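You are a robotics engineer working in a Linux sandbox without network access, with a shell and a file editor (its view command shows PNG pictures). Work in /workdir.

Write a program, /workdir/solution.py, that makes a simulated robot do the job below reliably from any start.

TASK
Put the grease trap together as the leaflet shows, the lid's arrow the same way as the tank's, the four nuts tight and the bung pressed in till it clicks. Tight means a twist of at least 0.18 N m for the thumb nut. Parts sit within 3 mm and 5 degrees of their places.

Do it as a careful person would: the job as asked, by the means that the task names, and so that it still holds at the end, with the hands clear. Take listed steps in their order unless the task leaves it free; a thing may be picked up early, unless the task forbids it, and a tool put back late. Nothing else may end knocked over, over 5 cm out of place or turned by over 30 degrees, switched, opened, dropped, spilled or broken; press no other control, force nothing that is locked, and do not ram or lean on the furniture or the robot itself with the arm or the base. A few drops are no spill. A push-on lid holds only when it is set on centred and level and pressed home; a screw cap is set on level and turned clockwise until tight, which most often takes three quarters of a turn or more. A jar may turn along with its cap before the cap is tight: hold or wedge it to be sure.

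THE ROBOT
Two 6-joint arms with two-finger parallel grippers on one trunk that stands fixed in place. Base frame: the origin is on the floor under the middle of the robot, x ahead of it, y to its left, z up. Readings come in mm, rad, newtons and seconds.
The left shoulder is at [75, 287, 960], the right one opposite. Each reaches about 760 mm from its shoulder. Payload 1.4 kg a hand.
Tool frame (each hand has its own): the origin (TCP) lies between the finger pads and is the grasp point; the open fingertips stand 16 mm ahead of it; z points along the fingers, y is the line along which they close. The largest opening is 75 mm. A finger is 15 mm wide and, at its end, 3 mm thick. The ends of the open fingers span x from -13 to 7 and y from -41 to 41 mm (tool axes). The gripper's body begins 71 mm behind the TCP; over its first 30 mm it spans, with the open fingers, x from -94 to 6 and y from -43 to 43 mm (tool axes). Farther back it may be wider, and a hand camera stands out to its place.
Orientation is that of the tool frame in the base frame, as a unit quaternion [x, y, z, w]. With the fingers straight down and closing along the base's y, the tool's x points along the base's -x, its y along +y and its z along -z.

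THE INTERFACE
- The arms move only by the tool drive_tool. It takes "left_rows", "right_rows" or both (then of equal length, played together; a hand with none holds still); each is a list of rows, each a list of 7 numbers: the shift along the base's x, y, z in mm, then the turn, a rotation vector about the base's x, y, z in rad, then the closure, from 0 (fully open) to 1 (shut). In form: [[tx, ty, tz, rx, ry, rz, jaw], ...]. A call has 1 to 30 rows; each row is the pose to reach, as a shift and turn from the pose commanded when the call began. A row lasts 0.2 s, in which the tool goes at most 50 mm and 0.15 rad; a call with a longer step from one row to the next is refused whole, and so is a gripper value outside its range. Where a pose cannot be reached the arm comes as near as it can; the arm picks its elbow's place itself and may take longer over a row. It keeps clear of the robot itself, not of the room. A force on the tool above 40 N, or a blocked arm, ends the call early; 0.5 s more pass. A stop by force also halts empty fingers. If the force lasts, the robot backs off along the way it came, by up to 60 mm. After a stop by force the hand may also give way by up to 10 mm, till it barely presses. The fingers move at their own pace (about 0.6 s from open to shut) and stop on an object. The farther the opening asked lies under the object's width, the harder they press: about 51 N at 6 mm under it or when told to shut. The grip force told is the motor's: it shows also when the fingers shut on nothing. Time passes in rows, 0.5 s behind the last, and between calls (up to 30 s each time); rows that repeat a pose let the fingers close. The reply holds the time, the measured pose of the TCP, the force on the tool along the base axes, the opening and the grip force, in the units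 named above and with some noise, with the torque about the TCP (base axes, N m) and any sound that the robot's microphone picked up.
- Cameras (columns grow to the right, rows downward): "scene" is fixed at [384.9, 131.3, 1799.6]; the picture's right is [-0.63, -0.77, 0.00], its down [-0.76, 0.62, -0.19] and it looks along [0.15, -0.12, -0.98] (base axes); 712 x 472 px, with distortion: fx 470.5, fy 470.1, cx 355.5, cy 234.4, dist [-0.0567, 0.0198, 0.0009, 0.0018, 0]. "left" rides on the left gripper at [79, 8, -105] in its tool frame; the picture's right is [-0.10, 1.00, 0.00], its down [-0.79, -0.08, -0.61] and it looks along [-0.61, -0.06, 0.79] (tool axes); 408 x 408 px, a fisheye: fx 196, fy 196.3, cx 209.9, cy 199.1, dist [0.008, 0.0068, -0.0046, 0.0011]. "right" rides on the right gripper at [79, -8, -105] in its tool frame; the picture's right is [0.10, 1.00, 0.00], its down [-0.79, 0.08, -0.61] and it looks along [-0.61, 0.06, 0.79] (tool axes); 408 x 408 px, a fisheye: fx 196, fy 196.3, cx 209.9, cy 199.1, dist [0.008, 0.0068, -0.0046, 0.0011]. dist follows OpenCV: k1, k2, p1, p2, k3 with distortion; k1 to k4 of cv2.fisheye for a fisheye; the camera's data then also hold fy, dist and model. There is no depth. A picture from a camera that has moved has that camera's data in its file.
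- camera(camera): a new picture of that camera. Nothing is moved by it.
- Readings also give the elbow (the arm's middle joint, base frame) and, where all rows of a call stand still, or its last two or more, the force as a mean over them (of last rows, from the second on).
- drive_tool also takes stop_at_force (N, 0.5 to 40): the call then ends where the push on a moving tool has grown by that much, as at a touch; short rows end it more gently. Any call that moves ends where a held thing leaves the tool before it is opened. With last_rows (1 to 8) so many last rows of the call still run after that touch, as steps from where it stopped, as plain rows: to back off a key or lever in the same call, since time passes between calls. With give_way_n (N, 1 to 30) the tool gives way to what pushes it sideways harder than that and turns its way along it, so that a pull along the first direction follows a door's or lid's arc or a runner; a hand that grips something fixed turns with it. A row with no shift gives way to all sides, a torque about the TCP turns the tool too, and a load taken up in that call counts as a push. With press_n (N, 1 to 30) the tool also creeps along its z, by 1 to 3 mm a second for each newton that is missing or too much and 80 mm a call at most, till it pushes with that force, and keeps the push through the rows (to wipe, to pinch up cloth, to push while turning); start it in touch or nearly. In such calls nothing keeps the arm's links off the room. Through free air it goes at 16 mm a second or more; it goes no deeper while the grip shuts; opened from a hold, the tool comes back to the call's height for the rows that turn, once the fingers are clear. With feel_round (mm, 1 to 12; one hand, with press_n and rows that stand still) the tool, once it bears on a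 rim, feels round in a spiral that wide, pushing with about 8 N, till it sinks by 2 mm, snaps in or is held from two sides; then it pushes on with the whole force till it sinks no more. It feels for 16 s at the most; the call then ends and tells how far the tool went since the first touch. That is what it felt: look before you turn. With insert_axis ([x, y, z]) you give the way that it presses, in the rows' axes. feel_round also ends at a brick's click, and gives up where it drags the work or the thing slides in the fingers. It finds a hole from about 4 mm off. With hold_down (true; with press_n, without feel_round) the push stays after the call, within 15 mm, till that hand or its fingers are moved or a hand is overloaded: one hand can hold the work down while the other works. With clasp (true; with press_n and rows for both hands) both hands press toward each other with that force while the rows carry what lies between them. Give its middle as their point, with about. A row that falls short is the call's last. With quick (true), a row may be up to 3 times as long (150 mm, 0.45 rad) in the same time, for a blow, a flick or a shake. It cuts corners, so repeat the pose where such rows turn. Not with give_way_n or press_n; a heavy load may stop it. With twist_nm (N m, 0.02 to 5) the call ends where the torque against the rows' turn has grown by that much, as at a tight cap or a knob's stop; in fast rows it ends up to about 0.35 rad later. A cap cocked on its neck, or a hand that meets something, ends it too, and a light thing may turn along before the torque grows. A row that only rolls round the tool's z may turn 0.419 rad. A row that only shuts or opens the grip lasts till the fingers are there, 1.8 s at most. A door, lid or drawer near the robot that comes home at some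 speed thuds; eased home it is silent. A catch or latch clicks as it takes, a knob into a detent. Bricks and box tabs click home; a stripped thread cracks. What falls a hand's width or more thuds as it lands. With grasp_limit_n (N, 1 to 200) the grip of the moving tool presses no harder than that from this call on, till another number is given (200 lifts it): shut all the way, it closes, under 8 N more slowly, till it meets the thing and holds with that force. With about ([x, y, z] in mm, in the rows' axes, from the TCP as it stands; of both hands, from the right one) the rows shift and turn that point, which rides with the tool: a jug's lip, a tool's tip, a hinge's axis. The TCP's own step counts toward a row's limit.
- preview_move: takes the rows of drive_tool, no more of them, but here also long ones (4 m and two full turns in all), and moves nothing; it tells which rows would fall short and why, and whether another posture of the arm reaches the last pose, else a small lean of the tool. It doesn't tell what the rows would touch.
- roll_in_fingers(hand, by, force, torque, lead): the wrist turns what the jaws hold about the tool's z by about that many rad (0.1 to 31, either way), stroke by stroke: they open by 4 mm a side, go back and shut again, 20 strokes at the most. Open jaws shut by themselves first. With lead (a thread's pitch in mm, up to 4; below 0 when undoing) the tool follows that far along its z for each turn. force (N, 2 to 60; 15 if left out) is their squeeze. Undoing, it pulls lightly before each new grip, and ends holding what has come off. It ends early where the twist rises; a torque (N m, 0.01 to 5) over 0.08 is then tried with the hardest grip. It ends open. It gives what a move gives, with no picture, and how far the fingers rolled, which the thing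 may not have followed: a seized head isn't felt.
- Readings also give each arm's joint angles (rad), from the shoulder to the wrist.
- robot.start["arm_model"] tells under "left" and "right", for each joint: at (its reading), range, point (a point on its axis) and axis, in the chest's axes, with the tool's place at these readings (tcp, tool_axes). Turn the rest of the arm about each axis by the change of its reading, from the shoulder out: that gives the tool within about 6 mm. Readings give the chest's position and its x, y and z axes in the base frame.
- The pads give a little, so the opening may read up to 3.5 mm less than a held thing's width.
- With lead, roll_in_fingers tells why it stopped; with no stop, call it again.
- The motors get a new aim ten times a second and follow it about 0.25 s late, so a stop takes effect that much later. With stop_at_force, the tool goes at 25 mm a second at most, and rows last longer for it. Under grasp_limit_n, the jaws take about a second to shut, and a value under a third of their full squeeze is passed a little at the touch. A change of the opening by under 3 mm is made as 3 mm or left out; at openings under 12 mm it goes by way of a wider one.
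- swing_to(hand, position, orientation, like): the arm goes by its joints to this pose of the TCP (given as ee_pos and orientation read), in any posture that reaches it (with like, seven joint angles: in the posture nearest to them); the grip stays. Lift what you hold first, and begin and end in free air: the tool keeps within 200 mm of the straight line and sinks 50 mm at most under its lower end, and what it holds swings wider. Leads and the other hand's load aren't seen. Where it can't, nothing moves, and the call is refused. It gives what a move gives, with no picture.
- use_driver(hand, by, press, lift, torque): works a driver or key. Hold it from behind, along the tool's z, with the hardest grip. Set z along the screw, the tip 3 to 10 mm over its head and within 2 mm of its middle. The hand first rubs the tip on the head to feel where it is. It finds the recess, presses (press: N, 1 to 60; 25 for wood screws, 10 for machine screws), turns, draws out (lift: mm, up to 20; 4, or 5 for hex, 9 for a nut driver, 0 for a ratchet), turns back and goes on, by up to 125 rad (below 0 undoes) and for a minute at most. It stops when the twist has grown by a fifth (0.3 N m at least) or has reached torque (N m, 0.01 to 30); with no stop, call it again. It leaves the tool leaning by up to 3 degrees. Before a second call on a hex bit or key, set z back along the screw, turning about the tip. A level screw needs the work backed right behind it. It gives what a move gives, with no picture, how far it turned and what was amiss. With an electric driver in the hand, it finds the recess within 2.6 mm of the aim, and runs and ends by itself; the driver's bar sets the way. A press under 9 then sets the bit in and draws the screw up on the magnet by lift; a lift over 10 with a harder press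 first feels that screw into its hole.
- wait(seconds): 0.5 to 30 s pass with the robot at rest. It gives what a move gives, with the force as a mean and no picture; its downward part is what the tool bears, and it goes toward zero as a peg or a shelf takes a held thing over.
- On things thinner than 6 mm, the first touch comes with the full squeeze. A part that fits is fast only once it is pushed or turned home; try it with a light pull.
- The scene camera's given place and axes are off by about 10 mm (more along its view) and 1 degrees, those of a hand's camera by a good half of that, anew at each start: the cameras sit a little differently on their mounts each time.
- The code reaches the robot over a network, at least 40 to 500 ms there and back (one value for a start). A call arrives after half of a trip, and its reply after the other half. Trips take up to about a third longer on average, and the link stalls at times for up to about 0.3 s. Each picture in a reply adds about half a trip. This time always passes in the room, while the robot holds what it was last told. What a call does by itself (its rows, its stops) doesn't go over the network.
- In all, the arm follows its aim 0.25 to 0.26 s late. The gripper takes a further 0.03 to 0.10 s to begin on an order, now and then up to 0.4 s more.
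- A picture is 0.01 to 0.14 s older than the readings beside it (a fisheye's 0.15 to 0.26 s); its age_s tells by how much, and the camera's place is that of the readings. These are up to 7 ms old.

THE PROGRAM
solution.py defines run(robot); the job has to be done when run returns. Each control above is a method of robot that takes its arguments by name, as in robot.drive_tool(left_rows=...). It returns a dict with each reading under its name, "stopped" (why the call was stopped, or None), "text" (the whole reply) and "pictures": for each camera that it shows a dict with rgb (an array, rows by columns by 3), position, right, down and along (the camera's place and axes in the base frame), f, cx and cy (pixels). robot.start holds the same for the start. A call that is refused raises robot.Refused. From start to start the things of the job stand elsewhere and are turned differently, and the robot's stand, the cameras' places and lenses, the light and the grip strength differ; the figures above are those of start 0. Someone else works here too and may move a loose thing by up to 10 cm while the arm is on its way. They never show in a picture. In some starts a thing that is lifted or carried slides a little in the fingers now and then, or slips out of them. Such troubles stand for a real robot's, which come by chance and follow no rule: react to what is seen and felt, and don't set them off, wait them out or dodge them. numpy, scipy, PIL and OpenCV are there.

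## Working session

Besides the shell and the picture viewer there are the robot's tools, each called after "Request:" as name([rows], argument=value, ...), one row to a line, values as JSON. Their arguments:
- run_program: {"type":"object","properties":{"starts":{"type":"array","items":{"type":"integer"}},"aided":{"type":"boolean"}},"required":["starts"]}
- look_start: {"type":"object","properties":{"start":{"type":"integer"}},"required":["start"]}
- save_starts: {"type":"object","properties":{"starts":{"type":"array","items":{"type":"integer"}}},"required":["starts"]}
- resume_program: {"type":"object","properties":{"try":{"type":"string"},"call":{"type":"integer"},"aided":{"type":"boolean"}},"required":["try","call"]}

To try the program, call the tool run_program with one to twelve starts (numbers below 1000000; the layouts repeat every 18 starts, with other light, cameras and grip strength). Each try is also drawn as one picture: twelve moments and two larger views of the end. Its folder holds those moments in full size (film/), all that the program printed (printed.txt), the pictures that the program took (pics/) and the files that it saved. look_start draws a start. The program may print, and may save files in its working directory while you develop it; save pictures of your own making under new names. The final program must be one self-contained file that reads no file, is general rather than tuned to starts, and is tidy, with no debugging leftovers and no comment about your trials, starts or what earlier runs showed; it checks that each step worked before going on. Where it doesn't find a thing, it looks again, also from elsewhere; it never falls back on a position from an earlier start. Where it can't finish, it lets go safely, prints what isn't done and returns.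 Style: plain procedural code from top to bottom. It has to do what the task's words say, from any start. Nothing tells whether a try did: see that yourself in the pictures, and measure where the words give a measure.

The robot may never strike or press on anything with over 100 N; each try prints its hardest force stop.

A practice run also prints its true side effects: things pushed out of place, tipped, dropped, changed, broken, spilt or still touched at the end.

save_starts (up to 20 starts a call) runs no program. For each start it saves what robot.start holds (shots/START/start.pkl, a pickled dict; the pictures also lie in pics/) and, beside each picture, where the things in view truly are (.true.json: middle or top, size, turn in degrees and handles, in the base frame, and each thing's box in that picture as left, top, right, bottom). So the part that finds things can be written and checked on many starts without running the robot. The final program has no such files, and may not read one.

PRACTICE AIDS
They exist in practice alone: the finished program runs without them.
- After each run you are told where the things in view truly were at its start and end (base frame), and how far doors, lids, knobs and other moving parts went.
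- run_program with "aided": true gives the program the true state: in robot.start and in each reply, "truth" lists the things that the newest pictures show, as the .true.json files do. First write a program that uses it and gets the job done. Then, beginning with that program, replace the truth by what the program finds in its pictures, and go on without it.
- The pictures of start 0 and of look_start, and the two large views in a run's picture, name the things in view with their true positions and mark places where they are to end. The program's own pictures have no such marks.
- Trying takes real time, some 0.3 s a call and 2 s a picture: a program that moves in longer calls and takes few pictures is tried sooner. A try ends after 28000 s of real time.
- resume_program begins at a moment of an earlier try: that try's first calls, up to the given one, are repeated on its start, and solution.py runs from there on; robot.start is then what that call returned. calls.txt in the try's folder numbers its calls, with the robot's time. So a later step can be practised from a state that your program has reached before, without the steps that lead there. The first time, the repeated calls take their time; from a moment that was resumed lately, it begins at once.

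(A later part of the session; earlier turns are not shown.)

```bash
cd /workdir && ls && wc -l src/* && grep -n "^def " src/i_steps.py
```

```text
ba0.py
build.py
chk.py
dev
e1.py
e2.py
ed1.py
ed2.py
ed3.py
ed4.py
exp
fing.pkl
fing.py
geo.pkl
geo.py
geoF.pkl
kin.py
lay.pkl
lg.sh
lib.py
lq.sh
pics
runs
s1.py
s10.py
s11.py
s12.py
s13.py
s14.py
s15.py
s16.py
s17.py
s18.py
s19.py
s2.py
s20.py
s21.py
s22.py
s23.py
s24.py
s25.py
s26.py
s27.py
s28.py
s29.py
s3.py
s30.py
s31.py
s32.py
s33.py
s34.py
s35.py
s36.py
s37.py
s38.py
s39.py
s4.py
s40.py
s41.py
s42.py
s43.py
s44.py
s45.py
s46.py
s47.py
s48.py
s49.py
s5.py
s50.out
s50.pkl
s50.py
s51.py
s52.py
s53.py
s54.pkl
s54.py
s55.py
s56.pkl
s56.py
s57.py
s6.py
s7.py
s7b.py
s8.py
s9.py
shots
show.py
show2.py
solution.py
src
src_ctx10
src_ctx3
src_ctx4
src_ctx5
src_ctx6
src_ctx7
src_ctx8
src_ctx9
start0
sub.py
sumr.py
tl.py
v
vis0.py
    72 src/a_math.py
   103 src/b_shapes.py
   164 src/c_vision.py
   206 src/d_things.py
   236 src/e_filter.py
   235 src/f_motion.py
   196 src/g_survey.py
   471 src/h_grip.py
   446 src/i_steps.py
  2129 total
5:def turn_left_to(axes):
10:def swing_tank(k, turn):
48:def draw_near(k):
61:def push_back(k):
73:def fit_plate(name):
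118:def leave_strainer(hand, name, level):
134:def fit_strainer(name):
148:def centre_strainer(name):
161:def fit_pipe(name):
185:def stud_depths():
190:def thread_lid(hand):
215:def fit_lid(name):
237:def stroke_range(hand, name):
257:def nut_gap(name):
262:def twist(hand):
271:def stroke(start, end, step):
277:def screw_down(hand, name):
317:def nut_on(k):
322:def set_nut(k):
347:def fit_nut(k):
355:def press_home(hand, name, place):
370:def fit_bung(name):
392:def find_kit(picture):
406:def attempt(what, step, argument):
426:def finish(hand):
433:def run(robot):
```

```bash
cd /workdir && cat dev/retight.py && cat dev/n6.py | head -80 && cat build.py
```

```text
def retest(ks,angles,reps=1):
    for k in ks:
        name=nut_on(k); hand=S.working; log('== retight',k,name)
        tilt, first, last = stroke_range(hand, name)
        tool_at=lambda b: pose(where(name)[:3, 3]) @ grip_at((0, 0, 11.5), tilt, b)
        for r in range(reps):
            travel(hand, raised(tool_at(first), 22), 40); watch(hand, "lid", name); move(hand, tool_at(first), 8)
            watch(hand, "lid", name); settle(hand, tool_at(first), 2, 2, .04, PAD, 2); watch(hand,'lid',name); tell(name); out=[]
            for a in angles:
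                drive(hand, pressing(hand,[tool_at(first-a*DEG)]*2,[-2*UP]*2,[where(name)[:3,3]]*2),[1,1],grasp_limit_n=40)
                t=twist(hand); S.robot.camera(camera=hand); log(a,truth_of(name)['yaw'],truth_of('lid')['yaw'],truth_of('tank')['yaw'],*rd(hand)); out.append('%d:%.2f/%d'%(a,t,truth_of(name)['yaw']))
            log('RETEST',name,*out)
            let_go(hand,40,30)
def run(robot):
    resumed(robot); S.setbacks=0
    retest([0],(0,3,6,9,12,16,20)); retest([1],(0,3,6,9,12,16,20,24,28,32,36,40,45,50,55,60),2); retest([0],range(0,41,4),1)
exec_=0
def twist(hand,name):
    J=arm_jacobian(hand,S.q[hand],where(name)[:3,3]+12*UP)
    dq=np.linalg.solve(J,(0,0,0,0,0,-1))
    return float(dq@(trailing(hand)*STIFFNESS)), float(abs(dq)@(FRICTION*STIFFNESS)),dq*100
def run(robot):
    resumed(robot); hand='left'; name='nut 1'
    b0=heading(where(name)[:3,3]-shoulder(hand))
    G=lambda b,t=25: pose(where(name)[:3,3])@grip_at((0,0,11.5),t*DEG,b0+b)
    move(hand,G(.5),15);look(hand,'tank','lid',name);settle(hand,G(.5),1,2,.03)
    b=.5
    for force,n in ((200,20),):
        set_jaws(hand,0,force)
        for i in range(n):
            b-=.07
            drive(hand,commands_along(hand,[G(b)]));snapshot(hand)
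            actual=heading(-where(hand)[:3,0])-b0
            log(force,'cmd',b/DEG,'is',actual/DEG,'nut',truth_of(name)['yaw'],truth_of('tank')['yaw'],*twist(hand,name),*rd(hand))
"""build.py final | build.py dev/x.py [run call]"""
import sys,glob,base64,zlib
src=''.join(open(f).read() for f in sorted(glob.glob('/workdir/src/[a-z]_*.py')))
if sys.argv[1]=='final':
    src=''.join(l for l in src.splitlines(True) if not l.rstrip().endswith('#dev'))
else:
    src+=open('/workdir/dev/wrap.py').read()+open(sys.argv[1]).read()
    if len(sys.argv)>2:
        d=sorted(glob.glob('/workdir/runs/%s*'%sys.argv[2]))[0];print(d)
        src+='\nRESUME=(%d,%r)\n'%(int(sys.argv[3]),base64.b64encode(zlib.compress(open(d+'/ck_%s.pkl'%sys.argv[3],'rb').read())).decode())
    src+='\nrun=_dev_run(run)\n'
open('/workdir/solution.py','w').write(src);compile(src,'s','exec')
```

```bash
cd /workdir && cat src/i_steps.py
```

```text
# ---------------------------------------------------------------- bringing the far studs within reach

def turn_left_to(axes):
    """The angle by which the tank has yet to turn to have the given axes."""
    return turn_vector(axes @ where("tank")[:3, :3].T)[2]


def swing_tank(k, turn):
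    """Pinches near stud k and slides that end of the tank round the other end, by an angle."""
    point, pivot = np.array([*STUDS[k], STUD_TOP - 4.5]), np.array([-.65 * STUDS[k][0], 0, 0])
    end = where("tank") @ pose(pivot, rot_z(turn)) @ pose(-pivot)
    way = np.sign(turn) * unit(np.cross(UP, point - 2 * pivot))
    options = []
    for hand in HANDS:
        bearing = heading(point - apply(inverse(where("tank")), shoulder(hand)))
        for tilt in range(15, 41, 5):
            grip = pose((*STUDS[k], 0)) @ grip_above(STUD_TOP - 9.5, tilt * DEG, bearing)
            options.append((min(ease(hand, M @ grip, 30, {}, 30) for M in (where("tank"), end)) - .1 * tilt, hand, grip))
    _, hand, grip = max(options, key=lambda option: option[0])
    close_in(hand, "tank", grip, 30, 22)
    set_jaws(hand, 0, HARDEST)
    log("stud", *rd(hand))  #dev
    if not 2 < S.opening[hand] < 9:
        raise Trouble("the stud is not in the fingers")
    grip, force = inverse(where("tank")) @ where(hand), 6.5
    for _ in range(30):
        if np.sign(turn) * turn_left_to(end[:3, :3]) < 1.6 * DEG or force > 17 or S.opening[hand] < 2:
            break
        at, push = apply(where("tank"), point), where("tank")[:3, :3] @ way
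        tool, before = pose(8 * push) @ where("tank") @ grip, apply(where(hand), PAD)
        drive(hand, pressing(hand, [tool] * 2, [force * push] * 2, [at] * 2))
        shift, arm = (apply(where(hand), PAD) - before) * (1, 1, 0), np.cross(UP, at - where("tank")[:3, 3])
        slide = np.linalg.solve(np.eye(3) + np.outer(arm, arm) / 100 ** 2, shift)
        guess = on_ground(where("tank")[:3, 3] + slide, heading(where("tank")[:3, 0]) + arm @ slide / 100 ** 2)
        spread = 1 + .3 * np.linalg.norm(shift)
        put("tank", "board", guess, (spread, spread, .5, .005, .005, spread / 120))
        look(hand, "tank", *{"lid"} & {*riders("tank")}, "board")
        moved = (apply(where("tank"), point) - at) @ push
        force += 1.2 if moved < 2.5 else -1 if moved > 12 else 0
        log("drag", force, shift, moved, turn_left_to(end[:3, :3]) / DEG, *rel("tank", "board"), [truth_of("tank")[k] for k in ("centre", "yaw", "tilt")], *rd(hand))  #dev
    loosen("tank", (1, 1, 0, 0, 0, .5 * DEG))
    let_go(hand, 30, 30)
    watch(hand, "board")


def draw_near(k):
    """If no hand can work at far stud k, draws that end of the tank toward the robot."""
    for _ in range(3):
        stud = apply(where("tank"), (*STUDS[k], 0))
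        far = min(np.linalg.norm((stud - apply(base_error(hand, S.x), shoulder(hand)))[:2]) for hand in HANDS)
        log("far", k, float(far))  #dev
        if far < 606:
            return
        S.first_axes.setdefault(k, where("tank")[:3, :3])
        swing_tank(3 - k, -np.sign(STUDS[k][0]) * ((far - 585) / 230 + DEG))
    raise Trouble("a far stud stays out of reach")


def push_back(k):
    """Slides the end of the tank that was drawn near back to where it stood."""
    for _ in range(3 if S.setbacks < 4 else 0):
        turn = turn_left_to(S.first_axes[k]) if k in S.first_axes else 0
        if abs(turn) < 7 * DEG:
            return
        swing_tank(3 - k, turn)
    print("The tank may not be quite back where it stood.")


# ---------------------------------------------------------------- the steps of the leaflet

def fit_plate(name):
    """Sets the plate's near corner into its slot, then the far one, and slides it down, rocking it if it jams."""
    def corner_at(y, z, slant):
        return pose((SLOT_X[name], y, z), rot_x(slant * DEG)) @ pose((0, 60.8, 0))

    goal = GOAL[name]
    styles = [(grip_at((0, y, PLATE_HEIGHT[name] - depth), tilt * DEG, 90 * DEG), .05 * tilt - .15 * y - .4 * depth)
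              for tilt in range(16, 77, 4) for y in (0, -15, -30, -42, -50) for depth in (15, 21)]
    hand = take(name, styles, goal, 105)
    near, far = (0, -60, 0), (0, 60, 0)
    carry(hand, name, corner_at(-55, FLANGE_TOP + 28, 10))
    line_up(hand, name, corner_at(-55, FLANGE_TOP + 6, 10), .8, .012)
    trace(name)  #dev
    guide(hand, name, [corner_at(-56, RIB_TOP, 10)], 4)
    trace(name)  #dev
    jiggle(hand, name, corner_at(-56, RIB_TOP - 2, 10), near, 2, 2, rows=14, push=(0, -1, 0))
    trace(name)  #dev
    guide(hand, name, [corner_at(-60, RIB_TOP - 10, 10), corner_at(-61, RIB_TOP - 10, 4.5)], 4, near, (0, -2, -1))
    trace(name)  #dev
    jiggle(hand, name, corner_at(-61, RIB_TOP - 10, 3), far, 1.5, 2, rows=14, push=(0, -2, 0))
    trace(name)  #dev
    guide(hand, name, [corner_at(-61, RIB_TOP - 14, 0), corner_at(-61, RIB_TOP - 23, 0)], 4)
    trace(name)  #dev
    watch(hand, load=False)
    corners = apply(inverse(where("tank") @ goal) @ where(name), [near, far])
    log("in slot", corners.ravel(), *rd(hand))  #dev
    if abs(corners[:, 0]).max() > 3.3 or corners[:, 2].max() > 80:
        raise Trouble(f"the {name} does not enter its slot")
    short = stop_short(name, tool_for(name, goal), obstacles(name))
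    for force in (0, 2, 3, 4):
        middle, drop = where(name) @ pose((0, 0, 25)), short - off(name, goal)[1]
        rocks = force * DEG * np.sin(np.arange(1, 17 if force else 9) * np.pi / 4)
        poses = [raised(middle @ pose(R=rot_x(rock)) @ inverse(middle) @ where(hand), drop * min(k / 8, 1))
                 for k, rock in enumerate(rocks, 1)]
        drive(hand, pressing(hand, poses, [-force * UP] * len(poses), [middle[:3, 3]] * len(poses)))
        watch(hand, load=False)
        log("down", short, force, np.array(off(name, goal)), *rd(hand))  #dev
        if off(name, goal)[1] < short + 5:
            break
    if off(name, goal)[1] > short + 22:
        raise Trouble(f"the {name} does not slide down its slot")
    leave_thing(hand, name)
    check_inside(hand, name, goal, (.5, .7, 2 + short / 3, .5 * DEG, .5 * DEG, .4 * DEG))


def leave_strainer(hand, name, level):
    """Lowers the strainer as far as the hand can go, centres it in its chamber and lets it slide to the floor."""
    short, middle = max(stop_short(name, tool_for(name, GOAL[name]), obstacles(name)), 4), (0, 0, 30)
    guide(hand, name, [raised(GOAL[name], short)], 8)
    for _ in range(5):
        watch(hand, load=False)
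        if off(name, GOAL[name])[1] > short + 14:
            raise Trouble("the strainer does not go down into the tank")
        aim = tool_for(name, raised(GOAL[name], short))
        if miss(hand, aim, apply(local_pose(name), middle))[0] < level:
            break
        settle(hand, aim, .7 * level, 2, .012, apply(local_pose(name), middle), 2)
    log(short, *rd(hand))  #dev
    leave_thing(hand, name)


def fit_strainer(name):
    """Takes the strainer by its rim and lowers it into the inlet's chamber."""
    goal = GOAL[name]
    hand = take(name, [(grip_at((0, 0, 81), tilt * DEG), .05 * tilt) for tilt in range(0, 56, 5)], goal, 105)
    carry(hand, name, raised(goal, 122))
    line_up(hand, name, raised(goal, 104), 1, .015)
    guide(hand, name, [raised(goal, 55)], 8)
    watch(hand)
    if off(name, goal)[1] > 69:
        raise Trouble("the strainer does not go into the tank")
    leave_strainer(hand, name, 1.5)
    check_inside(hand, name, goal, (2, 2, 1.5, .5 * DEG, .5 * DEG, 1 * DEG), level=8)


def centre_strainer(name):
    """Unless the strainer has landed right in the middle of its chamber, sets it there by its handle."""
    if S.setbacks == 0 and off(name, GOAL[name])[0] < 1:
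        return
    S.jaws[name] = JAWS_ON_HANDLE
    styles = [(grip_at((0, 0, 83), tilt * DEG, 90 * DEG), .05 * tilt) for tilt in range(0, 56, 5)]
    hand = take(name, styles, GOAL[name], 30)
    if off(name, GOAL[name])[0] > 10:
        carry(hand, name, raised(GOAL[name], 122))
    leave_strainer(hand, name, .9)
    check_inside(hand, name, GOAL[name], (1, 1, 1.5, .5 * DEG, .5 * DEG, 1 * DEG), level=2.2)


def fit_pipe(name):
    """Lowers the pipe into the outlet's chamber and works it onto the spigot."""
    goal = GOAL[name]
    styles = [(grip_at((0, 0, z), tilt * DEG), .05 * tilt + .4 * (z - 60)) for tilt in range(0, 56, 5) for z in (60, 66, 72)]
    hand = take(name, styles, goal, 105)
    carry(hand, name, raised(goal, 120))
    watch(hand)
    guide(hand, name, [raised(goal, 105), raised(goal, 45)], 8)
    line_up(hand, name, raised(goal, 26), .5, .02, load=False)
    guide(hand, name, [raised(goal, 12)], 4)
    for k in range(5):
        watch(hand, load=False)
        if off(name, goal)[1] < 16.5:
            break
        jiggle(hand, name, raised(goal, 16), (0, 0, 0), 2, 1.5 + .6 * k, rows=20)
    else:
        raise Trouble("the pipe does not go onto its spigot")
    guide(hand, name, [raised(goal, -3)], 4)
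    drive(hand, pressing(hand, [tool_for(name, goal)] * 2, [-4 * UP] * 2, [where(name)[:3, 3]] * 2))
    watch(hand, load=False)
    leave_thing(hand, name)
    check_seat(hand, name, goal, level=5)


def stud_depths():
    """How far each stud has entered the lid."""
    return STUD_TOP - apply(inverse(where("tank")) @ where("lid"), np.c_[STUDS, np.zeros(4)])[:, 2]


def thread_lid(hand):
    """Works the slanted lid onto one stud, then onto its neighbour, then onto the other two."""
    def slanted(spot, pitch, roll):
        return pose(np.add(spot, STUD_TOP * UP), rot_y(pitch * DEG) @ rot_x(roll * DEG)) @ pose(np.negative(spot))

    stages = [((*STUDS[0], 0), -1.5, -3, 2, 0), ((*STUDS[1], 0), -1.5, -4, 2, .005), ((0, -74, 0), 0, -2.5, 3, .005)]
    place = raised(slanted(*stages[0][:3]), 4)
    move(hand, tool_for("lid", place), 7)
    watch(hand)
    settle(hand, tool_for("lid", place), .8, 2, .012, apply(local_pose("lid"), stages[0][0]))
    failures = [0, 0, 0]
    while max(failures) < 5:
        depth = stud_depths()
        log("depths", depth, *rel("lid"))  #dev
        if depth.min() > 3.5:
            return
        k = 0 if depth[0] < 3 else 1 if depth[1] < 3 else 2
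        spot, pitch, roll, force, turn = stages[k]
        stray = pose(np.r_[RANDOM.normal(0, 1, 2) * min(failures[k], 1), 0])
        jiggle(hand, "lid", stray @ slanted(spot, pitch, roll), spot, force, 2.5 + .4 * failures[k], turn)
        failures[k] += 1
        watch(hand)
    raise Trouble("the lid does not go over the studs")


def fit_lid(name):
    draw_near(0)
    goal = GOAL[name]
    styles = [(grip_at((-.5 * tilt * np.cos(bearing), 0, 16), tilt * DEG, bearing), .15 * tilt)
              for tilt in range(0, 51, 5) for bearing in BOTH_WAYS]
    hand = take(name, styles, goal, 30)
    carry(hand, name, pose((0, -65, STUD_TOP + 16)))
    watch(hand)
    move(hand, leaned_into_reach(hand, tool_for(name, pose((0, 0, STUD_TOP + 14)))), 10)
    thread_lid(hand)
    for _ in range(4):
        jiggle(hand, name, goal, (0, 0, 0), 4, 1, rows=10)
        watch(hand)
        log(stud_depths())  #dev
        if stud_depths().min() > 15.5:
            break
    else:
        raise Trouble("the lid does not come down on the tank")
    leave_thing(hand, name)
    check_seat(hand, name, goal, level=3, height=3)


def stroke_range(hand, name):
    """The tilt and the first and last bearing of the widest clockwise stroke round a nut on its stud."""
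    centre, scene = raised(where(name), -nut_gap(name))[:3, 3], obstacles(name)
    bearings = heading(centre - shoulder(hand)) + np.arange(-70, 71, 5) * DEG
    options = [(-999, 0, 0, 0)]
    for tilt in np.arange(10, 46, 5) * DEG:
        first = None
        for bearing in bearings:
            tool = pose(centre) @ grip_at((0, 0, 11.5), tilt, bearing)
            free = min(reach_margin(hand, tool), reach_margin(hand, raised(tool, 20))) > -2 and hand_room(tool, 40, scene) > 2
            first = None if not free else bearing if first is None else first
            if free:
                options.append((bearing - first - .6 * tilt - 6 * max(tilt - 40 * DEG, 0), tilt, bearing, first))
    _, tilt, first, last = max(options)
    log("stroke", tilt / DEG, (first - bearings[14]) / DEG, (last - bearings[14]) / DEG)  #dev
    if first - last < 20 * DEG:
        raise Trouble(f"the {hand} hand has no room to turn the nut")
    return tilt, first, last


def nut_gap(name):
    """How high a nut stands above the lid."""
    return local_pose(name)[2, 3] - FLANGE_TOP - LID_THICKNESS


def twist(hand):
    """The clockwise torque (N m) at the pads: the mean of the reading and of what the last two joints' lag tells."""
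    tool, points, axes = arm_chain(hand, S.q[hand])
    spoke = apply(tool, PAD) - points[5]
    share = axes[4:] @ spoke / abs(spoke[2])
    by_lag = (share * trailing(hand)[4:] - abs(share) * FRICTION[4:]) @ STIFFNESS[4:]
    return (by_lag + S.reply[hand + "_wrist_torque"][2] - FRICTION[5] * STIFFNESS[5]) / 2


def stroke(start, end, step):
    """The bearings of a stroke's rows, with a gentle start and stop."""
    count = int(abs(end - start) / step) + 1
    return start + (end - start) * np.r_[np.arange(count) + .5, count] / count


def screw_down(hand, name):
    """Runs the nut down with light, quick strokes, then tightens it with firm ones, shorter once it resists."""
    def tool_at(bearing):
        return pose(where(name)[:3, 3]) @ grip_at((0, 0, 11.5), tilt, bearing)

    tilt, first, last = stroke_range(hand, name)
    travel(hand, raised(tool_at(first), 22), 40)
    watch(hand, "lid", name)
    move(hand, tool_at(first), 8)
    turned, firm, resisted = 0, False, []
    while turned < 12 * 2 * np.pi and len(resisted) < 8:
        loosen(name, (0, 0, .4, 0, 0, 0))
        shown = watch(hand, "lid", name)[name]
        settle(hand, tool_at(first), 2, 2, .04, PAD, 2)
        firm = firm or nut_gap(name) < .4
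        end = max(last, first - (30 if resisted else 75 if firm else 180) * DEG)
        poses = [tool_at(bearing) for bearing in stroke(first, end, .1 if firm else .3)]
        commands = pressing(hand, poses, [-2 * UP] * len(poses), [where(name)[:3, 3]] * len(poses))
        drive(hand, [arm_joints(hand, S.aim[hand])[0]] + commands, [1] * (len(poses) + 1),
              quick=True, grasp_limit_n=40 if firm else 10)
        turned, torque = turned + first - end, twist(hand)
        log("turned", turned / 6.283, firm, float(torque), S.reply[hand + "_wrist_torque"][2], float(nut_gap(name)), np.array(miss(hand, tool_at(end))), *rd(hand)[4:])  #dev
        tell(name)  #dev
        if not in_fingers(hand, name):
            if not shown:
                put(name, hand, where(name))
            raise Trouble("the nut is not in the fingers")
        if firm and torque > .15:
            resisted.append(torque)
        if len(resisted) > 2 and max(resisted) > .22:
            print(f"{name}: tightened with {max(resisted):.2f} N m")
            return let_go(hand, 40, 30)
        firm = firm or torque > .1 and nut_gap(name) < 3.5
        if nut_gap(name) > .5:
            S.base[name] = raised(S.base[name], -THREAD_PITCH * (first - end) / (2 * np.pi))
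        poses = [tool_at(bearing) for bearing in stroke(end, first, .33)]
        drive(hand, [wanted_joints(hand, tool_at(end))] + commands_along(hand, poses), [closure(40)] * (len(poses) + 1), quick=True)
    raise Trouble("the nut does not get tight")


def nut_on(k):
    stud = pose((*STUDS[k], 0))
    return next((nut for nut in NUTS if S.parent[nut] == "tank" and off(nut, stud)[0] < 8), None)


def set_nut(k):
    """Takes the handiest free nut and works it onto stud k."""
    stud = pose((*STUDS[k], STUD_TOP))
    styles = [(grip_above(4, tilt * DEG), .1 * tilt + max(tilt - 40, 0)) for tilt in (0, 10, 20, 25, 30, 35, 40, 45)]
    free = [nut for nut in NUTS if S.parent[nut] in HANDS] or sorted({*NUTS} - {*map(nut_on, range(4))})
    name = max(free, key=lambda nut: len(free) == 1 or choose_grip(nut, styles, raised(stud, -7), 25)[0])
    hand = take(name, styles, raised(stud, -7), 25)
    carry(hand, name, raised(stud, 22))
    line_up(hand, name, raised(stud, 4), .6, .02, "lid")
    for n in range(5):
        depth = min(off(name, stud)[1], 0) - 1.5
        jiggle(hand, name, raised(stud, depth), (0, 0, 0), 1.5, 2 + .4 * n, rows=20)
        watch(hand, "lid")
        level, above, _ = off(name, stud)
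        log("on stud", float(level), float(above), *rd(hand))  #dev
        if above < -4 or level > 5:
            break
    if not -11 < above < -4 or level > 5:
        raise Trouble("the nut does not find its stud")
    leave_thing(hand, name, 22)
    put(name, "tank", where("tank") @ raised(stud, above), (.6, .6, 1.2, .7 * DEG, .7 * DEG, .7 * DEG))
    check_seat(hand, name, raised(stud, -7), level=4)
    checkpoint("nut placed %d" % k)  #dev


def fit_nut(k):
    if k < 2:
        draw_near(k)
    if not nut_on(k):
        set_nut(k)
    screw_down(S.working, nut_on(k))


def press_home(hand, name, place):
    """Presses the bung down harder and harder while it sinks; tells whether it has snapped in."""
    heights = []
    for force in (1, 5, 9, 12, 14, 16, 18, 20, 22, 24):
        drive(hand, pressing(hand, [tool_for(name, raised(place, 1))] * 2, [-force * UP] * 2, [where(name)[:3, 3]] * 2))
        if S.reply.get("heard"):
            return True
        watch(hand, "lid", load=False)
        heights.append(off(name, place)[1])
        log("press", force, np.array(off(name, place)), *rd(hand))  #dev
        if force > 13 and heights[1] - heights[-1] < 1.2:
            break
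    return heights[1] - heights[-1] > 4.2


def fit_bung(name):
    """Sets the bung on its hole and presses it in; if it does not give, tries again a little aside."""
    goal = local_pose("lid") @ pose((BUNG_HOLE_X, 0, LID_THICKNESS - BUNG_PLUG))
    styles = [(grip_above(13, tilt * DEG), .15 * tilt) for tilt in range(0, 41, 5)]
    hand = take(name, styles, goal, 30)
    carry(hand, name, raised(goal, 32))
    for k in range(7):
        place = goal @ pose(rot_z(2.5 * k) @ (2.4 * min(k, 1), 0, 0))
        place = place @ pose(DEV.get('bung_off', (0, 0, 0)))  #dev
        line_up(hand, name, raised(place, 10), .5, .02, "lid")
        if press_home(hand, name, place):
            break
        move(hand, raised(where(hand), 9), 4)
    else:
        raise Trouble("the bung does not click in")
    leave_thing(hand, name, 25)
    put(name, "tank", where("tank") @ goal, (1, 1, 1.5, 1 * DEG, 1 * DEG, 1 * DEG))
    check_seat(hand, name, goal, level=4)


# ---------------------------------------------------------------- the job

def find_kit(picture):
    """Finds the board; if the arms hide it, they make way and the scene camera looks again."""
    if find_board(picture):
        return
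    for hand in HANDS:
        bearing = SIDE[hand] * 1.2
        tool = pose(shoulder(hand) + rot_z(bearing) @ (230, 0, 120), tool_axes(bearing, 0))
        drive(hand, commands_along(hand, line(where(hand), raised(where(hand), 70), 25)))
        drive(hand, commands_along(hand, arc(hand, where(hand), tool, 25)))
        if find_board(snapshot("scene")):
            return
    raise Trouble("the parts board is not to be seen")


def attempt(what, step, argument):
    """Does a step; after trouble it makes things safe and begins the step again."""
    for setbacks in range(8):
        S.setbacks = setbacks
        try:
            step(argument)
            checkpoint("done " + what)  #dev
            return True
        except Trouble as trouble:
            print(f"{what}: {trouble}")
            log("TROUBLE", what, trouble)  #dev
            checkpoint("trouble " + what)  #dev
        try:
            recover()
        except Trouble as trouble:
            print(f"{what}: {trouble}")
            log("TROUBLE in recover", what, trouble)  #dev
    return False


def finish(hand):
    """Sets down whatever is still held and takes the hand away."""
    if held_by(hand):
        set_back(hand, held_by(hand))
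    park(hand)


def run(robot):
    steps = [("finding the kit", find_kit, begin(robot)), ("bringing the tank within reach", draw_near, 0),
             *[(name, fit_plate, name) for name in SLOT_X],
             ("strainer", fit_strainer, "strainer"), ("centring the strainer", centre_strainer, "strainer"),
             ("pipe", fit_pipe, "pipe"), ("lid", fit_lid, "lid"),
             ("far left nut", fit_nut, 0), ("sliding the tank's left end back", push_back, 0),
             ("far right nut", fit_nut, 1), ("sliding the tank's right end back", push_back, 1),
             ("near right nut", fit_nut, 2), ("near left nut", fit_nut, 3), ("bung", fit_bung, "bung")]
    steps = steps[resumed_at(robot, steps):]  #dev
    while steps and attempt(*steps[0]):
        steps.pop(0)
    if S.working:
        attempt("clearing the hands", finish, S.working)
    print("Not done: " + ", ".join(step[0] for step in steps) if steps else "The grease trap is put together.")
```

```bash
cd /workdir && cat src/f_motion.py && cat dev/wrap.py
```

```text
# ---------------------------------------------------------------- room for the hand

def solid_table(name):
    solids = SHAPES[name]["solids"]
    corners = SHAPES[name]["edges"][:, :3]
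    return (np.vstack(solids), np.cumsum([0] + [len(s) for s in solids[:-1]]),
            corners.min(0) - (40, 40, 60), corners.max(0) + 60)


SOLID_TABLES = {name: solid_table(name) for name in SHAPES}
TABLE_BELOW_BOARD = 12


def obstacles(*skip):
    """The things that stand about, each with the pose that takes the base frame into its own."""
    return {name: inverse(where(name)) for name in S.parent if name not in skip and S.parent[name] not in HANDS}


def distance(points, scene):
    """How near the points come to the things of a scene or to the table; 40 stands for far."""
    nearest = min(40, points[:, 2].min() - S.table)
    for name, to_own in scene.items():
        planes, first, low, high = SOLID_TABLES[name]
        own = apply(to_own, points)
        own = own[((own > low) & (own < high)).all(1)]
        if len(own):
            depth = np.maximum.reduceat(own @ planes[:, :3].T + planes[:, 3], first, axis=1)
            nearest = min(nearest, depth.min())
    return nearest


def fingers_at(opening):
    one = FINGER_POINTS + (0, opening / 2, 0)
    return np.vstack([one, one * (1, -1, 1)])


def hand_points(hand):
    """Points on the hand and on what it holds, in the tool's frame."""
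    name = held_by(hand)
    load = [apply(local_pose(name), SHAPES[name]["edges"][::3, :3])] if name else []
    return np.vstack([fingers_at(S.opening[hand]), BODY_POINTS, *load])


def reach_margin(hand, tool):
    """Positive if the arm reaches the pose with room to spare; roughly in mm."""
    q, stretch = true_joints(hand, tool)
    q = q - S.x[SLOTS[hand, "offset"]]
    wrist = apply(tool, (-44, 0, -166.3)) - shoulder(hand)
    return min(505 - stretch, stretch - 130, 200 * (np.minimum(q - JOINT_LOW, JOINT_HIGH - q).min() - .07),
               np.hypot(wrist[0], wrist[1]) - 130)


def leaned_into_reach(hand, tool):
    """The pose itself, or else the pose leaned about the TCP as little as the arm needs."""
    across = np.cross(unit((tool[:3, 3] - shoulder(hand)) * (1, 1, 0)), UP)
    for degrees in sorted(np.arange(-60, 61, 1.5), key=abs):
        leaned = pose(tool[:3, 3], nudge(np.r_[0, 0, 0, across * degrees * DEG])[:3, :3] @ tool[:3, :3])
        if reach_margin(hand, leaned) >= -4:
            return leaned
    raise Trouble(f"the {hand} arm does not reach {tool[:3, 3].round()}")


def raised(tool, height):
    return pose(height * UP) @ tool


# ---------------------------------------------------------------- moving

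def wanted_joints(hand, tool):
    """The readings that the joints will have when the tool truly is at the pose."""
    q = true_joints(hand, tool)[0]
    return q - joint_error(hand, q - S.x[SLOTS[hand, "offset"]], S.x, 0)


def closure(opening):
    return float(np.clip(1 - opening / FULL_OPENING, 0, 1))


def drive(hand, commands, jaws=None, **options):
    """Sends one row for each commanded set of joint angles, and more where the steps are too long."""
    jaws = [S.jaw[hand]] * len(commands) if jaws is None else jaws
    steps, last, pace = [], arm_joints(hand, S.aim[hand])[0], 3 if options.get("quick") else 1
    for q, jaw in zip(commands, jaws):
        q = np.clip(q, JOINT_LOW + (.01, .01, .3, .01, .01, .01), JOINT_HIGH - .01)
        gap = between(arm_chain(hand, last)[0], arm_chain(hand, q)[0])
        size = max(np.linalg.norm(gap[:3]) / 44, np.linalg.norm(gap[3:]) / .135, abs(q - last).max() / .25)
        count = int(size / pace) + 1
        steps += [(arm_chain(hand, last + (q - last) * k / count)[0], jaw) for k in range(1, count + 1)]
        last = q
    while steps:
        start, rows = S.aim[hand], []
        while steps and len(rows) < 30 and np.linalg.norm(between(start, steps[0][0])[3:]) < 2.8:
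            aim, jaw = steps.pop(0)
            shift, turn = aim[:3, 3] - start[:3, 3], turn_vector(aim[:3, :3] @ start[:3, :3].T)
            rows.append([float(v) for v in (*shift, *turn, jaw)])
        try:
            reply = S.robot.drive_tool(**{hand + "_rows": rows}, **options)
        except S.robot.Refused as refusal:
            raise Trouble(f"a move was refused: {refusal}")
        S.aim[hand], S.jaw[hand] = aim, jaw
        take_reply(reply)
        if reply["stopped"]:
            S.aim[hand] = arm_chain(hand, S.q[hand])[0]
            raise Trouble(f"the {hand} arm was stopped: {reply['stopped']}")


def lead(hand, q, force=None, at=None):
    """How far the command must lie beyond the joints q to bear the load and push with a force (N)."""
    torque = -load_torque(hand, q)
    if force is not None:
        torque = torque + arm_jacobian(hand, q, at)[:3].T @ force / 1000
    return torque / STIFFNESS


def line(start, end, step):
    """Poses from start (left out) to end, with steps of at most `step` mm at the fingers or the wrist."""
    shift, turn = end[:3, 3] - start[:3, 3], turn_vector(end[:3, :3] @ start[:3, :3].T)
    count = int(max(np.linalg.norm(shift), 300 * np.linalg.norm(turn)) / step) + 1
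    return [pose(start[:3, 3] + shift * f, nudge(np.r_[0, 0, 0, turn * f])[:3, :3] @ start[:3, :3])
            for f in np.arange(1, count + 1) / count]


def commands_along(hand, poses, start=None):
    """Joint commands that lead each joint by its friction in the way that it is going."""
    q = S.q[hand] if start is None else start
    drag = np.clip(trailing(hand) / FRICTION, -1, 1) * (start is None)
    commands = []
    for tool in poses:
        q, before = wanted_joints(hand, tool), q
        drag = np.clip(drag + (q - before) / .003, -1, 1)
        commands.append(q + lead(hand, q) + (.9 * FRICTION - S.x[SLOTS[hand, "backlash"]]) * drag)
    return commands


def move(hand, tool, step=20, opening=None):
    """Goes straight to a pose, easing in at the end."""
    if opening is not None:
        S.jaw[hand] = closure(opening)
    poses = line(where(hand), tool, step)
    if len(poses) > 1:
        poses[-1:] = line(poses[-2], tool, step * .55)
    drive(hand, commands_along(hand, poses))


def miss(hand, tool, point=(0, 0, 0)):
    """How far a point of the tool is from where the pose would have it: level, in height, in angle."""
    now = where(hand)
    gap = apply(tool, point) - apply(now, point)
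    return np.hypot(gap[0], gap[1]), abs(gap[2]), np.linalg.norm(between(now, tool)[3:])


def correction(J, gap):
    """The error to be expected, and the joints' turns, if a gap is closed with the joints whose columns J holds."""
    thrift = np.diag(1 / np.array([.02, .012, .012, .03, .03, .03]) ** 2)
    need = np.linalg.solve(J.T @ J + thrift, J.T @ gap)
    return np.sum((J @ need - gap) ** 2) + np.sum((J * JERK) ** 2) + need @ thrift @ need, need


def settle(hand, tool, level=1., height=2., angle=.02, point=(0, 0, 0), tries=4):
    """Corrects the joints, against their friction, till a point of the tool is near enough to its aim."""
    for _ in range(tries):
        if (np.array(miss(hand, tool, point)) <= (level, height, angle)).all():
            return True
        q, now = S.q[hand], where(hand)
        trust = 1 / np.array([level, level, height, angle, angle, angle])
        gap = np.r_[apply(tool, point) - apply(now, point), turn_vector(tool[:3, :3] @ now[:3, :3].T)] * trust
        J = arm_jacobian(hand, q, apply(now, point)) * trust[:, None]
        need = min((correction(J * used, gap) for used in JOINT_SETS), key=lambda option: option[0])[1]
        way = np.sign(need)
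        lag, slack = trailing(hand), S.x[SLOTS[hand, "backlash"]] * (np.tanh(S.lag[hand] / .003) - way)
        drag = np.where(abs(need) > .001, way * np.clip(way * lag, .8 * FRICTION, 2.5 * FRICTION) + slack, .8 * lag)
        drive(hand, [q + need + lead(hand, q) + drag])
    return bool((np.array(miss(hand, tool, point)) <= (level, height, angle)).all())


def arc(hand, start, end, step):
    """Poses from start to end that swing round the arm's base."""
    centre = shoulder(hand) * (1, 1, 0)
    a, b = (heading(M[:3, 3] - centre) for M in (start, end))
    flat = [pose(R=rot_z(-angle)) @ pose(-centre) @ M for angle, M in ((a, start), (b, end))]
    rolls = [SIDE[hand] * arm_joints(hand, M)[0][5] for M in (start, end)]
    flat = [M @ pose(R=rot_z(roll)) for M, roll in zip(flat, rolls)]
    span = max(np.linalg.norm(end[:3, 3] - start[:3, 3]), 300 * np.linalg.norm(between(start, end)[3:]),
               300 * abs(rolls[1] - rolls[0]))
    count, turn = int(span / step) + 1, between(*flat)[3:]
    return [pose(centre, rot_z(a + f * (b - a)))
            @ pose(flat[0][:3, 3] * (1 - f) + flat[1][:3, 3] * f, flat[0][:3, :3])
            @ nudge(np.r_[0, 0, 0, turn * f]) @ pose(R=rot_z(-rolls[0] * (1 - f) - rolls[1] * f))
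            for f in np.arange(1, count + 1) / count]


def way_through(poses, step):
    return [M for a, b in zip(poses, poses[1:]) if np.linalg.norm(between(a, b)) > 1 for M in line(a, b, step)]


def out_from_under(hand, tool, points):
    """The pose shifted outward as far as it takes for the hand's points to rise past the robot's trunk."""
    away = unit((tool[:3, 3] - shoulder(hand)) * (1, 1, 0))
    column = np.vstack([apply(raised(tool, height), points) for height in range(0, 121, 40)])
    shift = next((s for s in range(0, 100, 5) if distance(column + s * away, {"trunk": np.eye(4)}) > 8), 0)
    return pose(shift * away) @ tool


def travel(hand, tool, opening=None, step=30):
    """Goes to a pose by the lowest way, up, across and down, that leaves room around hand and load."""
    start, scene, points = where(hand), obstacles(), hand_points(hand)
    if opening is not None:
        points = np.vstack([points, fingers_at(opening)])
    first, last = (out_from_under(hand, M, points) for M in (start, tool))
    for rise in range(0, 261, 20):
        top = min(start[2, 3], tool[2, 3]) + rise
        a, b = (raised(M, max(top - M[2, 3], 0)) for M in (first, last))
        across = [leaned_into_reach(hand, M) for M in arc(hand, a, b, step)]
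        room = [distance(apply(M, points), scene) for M in across]
        ends = [distance(apply(M, points), scene) - 3 for M in (first, last)]
        gone = [np.array([np.linalg.norm(between(end, M) * (1, 1, 1, 150, 150, 150)) for M in across])
                for end in (a, b)]
        if (room >= np.minimum(28, np.minimum(ends[0] + .4 * gone[0], ends[1] + .4 * gone[1]))).all():
            break
    else:
        raise Trouble(f"no free way for the {hand} hand")
    up, down = way_through([start, first, a], step * .7), way_through([b, last, tool], step * .7)
    poses = [leaned_into_reach(hand, M) for M in up] + across + [leaned_into_reach(hand, M) for M in down]
    if len(poses) > 1:
        poses[-1:] = line(poses[-2], poses[-1], step * .4)
    jaws = [S.jaw[hand] if opening is None or k < len(up) else closure(opening) for k in range(len(poses))]
    drive(hand, commands_along(hand, poses), jaws)


def set_jaws(hand, opening, force=None):
    """Opens or shuts the fingers where the hand stands."""
    options = {} if force is None else {"grasp_limit_n": force}
    drive(hand, [arm_joints(hand, S.aim[hand])[0]] * 2, [closure(opening)] * 2, **options)



# ================================================================ development harness (not in the final program)
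import pickle as _pk, time as _time, copy as _copy, traceback as _tb, base64 as _b64, zlib as _zl
np.set_printoptions(precision=1, suppress=True, linewidth=220)
DEV = dict(n=0, truth=None, pics=[], calls=[], t0=_time.time())
def _state(): return _copy.deepcopy({k: v for k, v in vars(S).items() if not k.startswith('__') and k not in ('robot', 'picture', 'reply')})
class _Proxy:
    def __init__(s, r): s.r = r; s.start = r.start; s.Refused = r.Refused
    def __getattr__(s, name):
        f = getattr(s.r, name)
        def call(**k):
            out = f(**k); DEV['n'] += 1
            if out.get('truth') and name == 'camera': DEV['truth'] = out['truth']
            if name == 'camera':
                DEV['pics'].append(dict(n=DEV['n'], cam=k['camera'], pic={a: b for a, b in out['pictures'][k['camera']].items() if a != 'rgb'}, png=cv2.imencode('.png', out['pictures'][k['camera']]['rgb'])[1], state=_state(), truth=out.get('truth'), fits=[], note=DEV.get('note')))
            else:
                DEV['calls'].append(dict(n=DEV['n'], name=name, k=k, out={a: b for a, b in out.items() if a not in ('pictures', 'truth')}, note=DEV.get('note')))
                for l in out['text'].split('\n'):
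                    if not any(l.startswith(p) for p in ('stops so far', 'time_s', 'left_', 'right_', 'chest', 'left joints allow', 'right joints allow')) and l.strip(): log('!!', l[:260])
            return out
        return call
_lines = []
def log(*a):
    s = '[%d] ' % DEV['n'] + ' '.join(('%.2f' % x) if isinstance(x, float) else str(x) for x in a); _lines.append(s)
    open('dev.txt', 'a').write(s + '\n')
_tf0 = try_fit
def try_fit(picture, name, *a, **k):
    fit, seen, H = _tf0(picture, name, *a, **k)
    if DEV['pics']: DEV['pics'][-1]['fits'].append(dict(name=name, seen=seen, **({k: fit[k] for k in ('pose', 'match', 'count', 'matches', 'information', 'score')} | {'uv': fit['samples']['uv']} if fit else {})))
    return fit, seen, H
_see0 = see
def see(picture, name, *a, **k):
    before = inverse(camera_at(picture['camera'])) @ where(name)
    r = _see0(picture, name, *a, **k)
    f = DEV['pics'][-1]['fits'][-1] if DEV['pics'] and DEV['pics'][-1]['fits'] else {}
    log('  see', picture['camera'], name, r, *((f['count'], float(f['match'])) if 'count' in f else ()), between(before, inverse(camera_at(picture['camera'])) @ where(name)) * [1, 1, 1, 57.3, 57.3, 57.3])
    return r
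_TN = dict(tank='tank', screen='screen', baffle='baffle', weir='weir', strainer='strainer', pipe='pipe', lid='lid', bung='bung', nut='nut')
_HH = dict(tank=66, screen=45, baffle=46, weir=36, strainer=46, pipe=40, lid=16, bung=12.5, nut=9)
def truth_of(name):
    key = name.split()[0]; c = [t for t in DEV['truth'] or [] if key in t['name'] and 'leaflet' not in t['name']]
    if not c: return None
    p = apply(where(name), (0, 0, _HH[key]))
    return min(c, key=lambda t: np.linalg.norm(np.array(t['centre']) - p))
def tell(name):
    """truth and belief, both in the tank's frame"""
    t, k = truth_of(name), truth_of('tank') or DEV.get('tank')
    if t is None or k is None: return log('  truth', name, 'not shown')
    DEV['tank'] = k; W = pose(k['centre'][:2] + [752], rot_z(k['yaw'] * DEG)); M = inverse(where('tank')) @ where(name)
    log('  truth', name, apply(inverse(W), t['centre']) - (0, 0, _HH[name.split()[0]]), 'yaw', t['yaw'] - k['yaw'], 'tilt', t['tilt'], '| belief', apply(M, (0, 0, _HH[name.split()[0]])) - (0, 0, _HH[name.split()[0]]), 'yaw %.1f tilt %.1f' % (heading(M[:3, 0]) / DEG, np.arccos(min(M[2, 2], 1)) / DEG))
def checkpoint(label):
    DEV['note'] = label; log('== ' + label, 't=%.0f real=%.0f' % (S.reply['time_s'], _time.time() - DEV['t0']))
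    _pk.dump(_state(), open('ck_%d.pkl' % DEV['n'], 'wb'))
RESUME = None
def resumed(robot):
    if RESUME is None: return False
    for k, v in _pk.loads(_zl.decompress(_b64.b64decode(RESUME[1]))).items(): setattr(S, k, v)
    S.robot = robot; DEV['n'] = RESUME[0]; take_reply(robot.wait(seconds=.5)); return True
def _dev_run(main):
    def run(robot):
        robot = _Proxy(robot); DEV['truth'] = robot.start.get('truth')
        try: main(robot)
        except BaseException as e:
            log('EXC', _tb.format_exc()[-1500:]); print('EXC', repr(e))
        log('end real=%.0f' % (_time.time() - DEV['t0']))
        _pk.dump(dict(pics=DEV['pics'], calls=DEV['calls']), open('log.pkl', 'wb'))
    return run
def rd(hand): 
    r=S.reply;return 'F',np.array(r[hand+'_contact_force']),'T',np.array(r[hand+'_wrist_torque'])*100,'open',r[hand+'_opening'],'grip',r[hand+'_finger_force'],'lag',trailing(hand)*1e3
def rel(name,to='tank'):
    M=inverse(where(to))@where(name);return M[:3,3],'tilt',np.arctan2(M[:2,2],M[2,2])/DEG
_att0=attempt
def attempt(what,*a):
    S.step=what; r=_att0(what,*a)
    if DEV.get('stop')==what: raise SystemExit
    return r
_ck0=checkpoint
def checkpoint(label):
    S.done=label.startswith('done '); _ck0(label)
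    DEV['nt']=DEV.get('nt',0)+label.startswith('trouble')
    if DEV.get('stop')==label or DEV['nt']>=DEV.get('troubles',99): raise SystemExit
def resumed_at(robot,steps):
    if not resumed(robot): return 0
    return [s[0] for s in steps].index(S.step)+S.done
_begin0=begin
def begin(robot): return _begin0(robot) if RESUME is None else None
_res0=resumed
def resumed(robot):
    r=_res0(robot)
    if r and not hasattr(S,'jaws'):
        S.jaws=dict(JAWS); S.first_axes={k:where('board')[:3,:3] for k in S.drawn_from}
    return r
def trace(name):
    hand=S.parent[name]; c=apply(inverse(where('tank')@GOAL[name])@where(name),[(0,-60.8,0),(0,60.8,0)])+(0,0,18)
    log('  trace',c.ravel(),*rd(hand)[:2])
    if DEV.get('trace'): S.robot.camera(camera=hand); tell(name)
```

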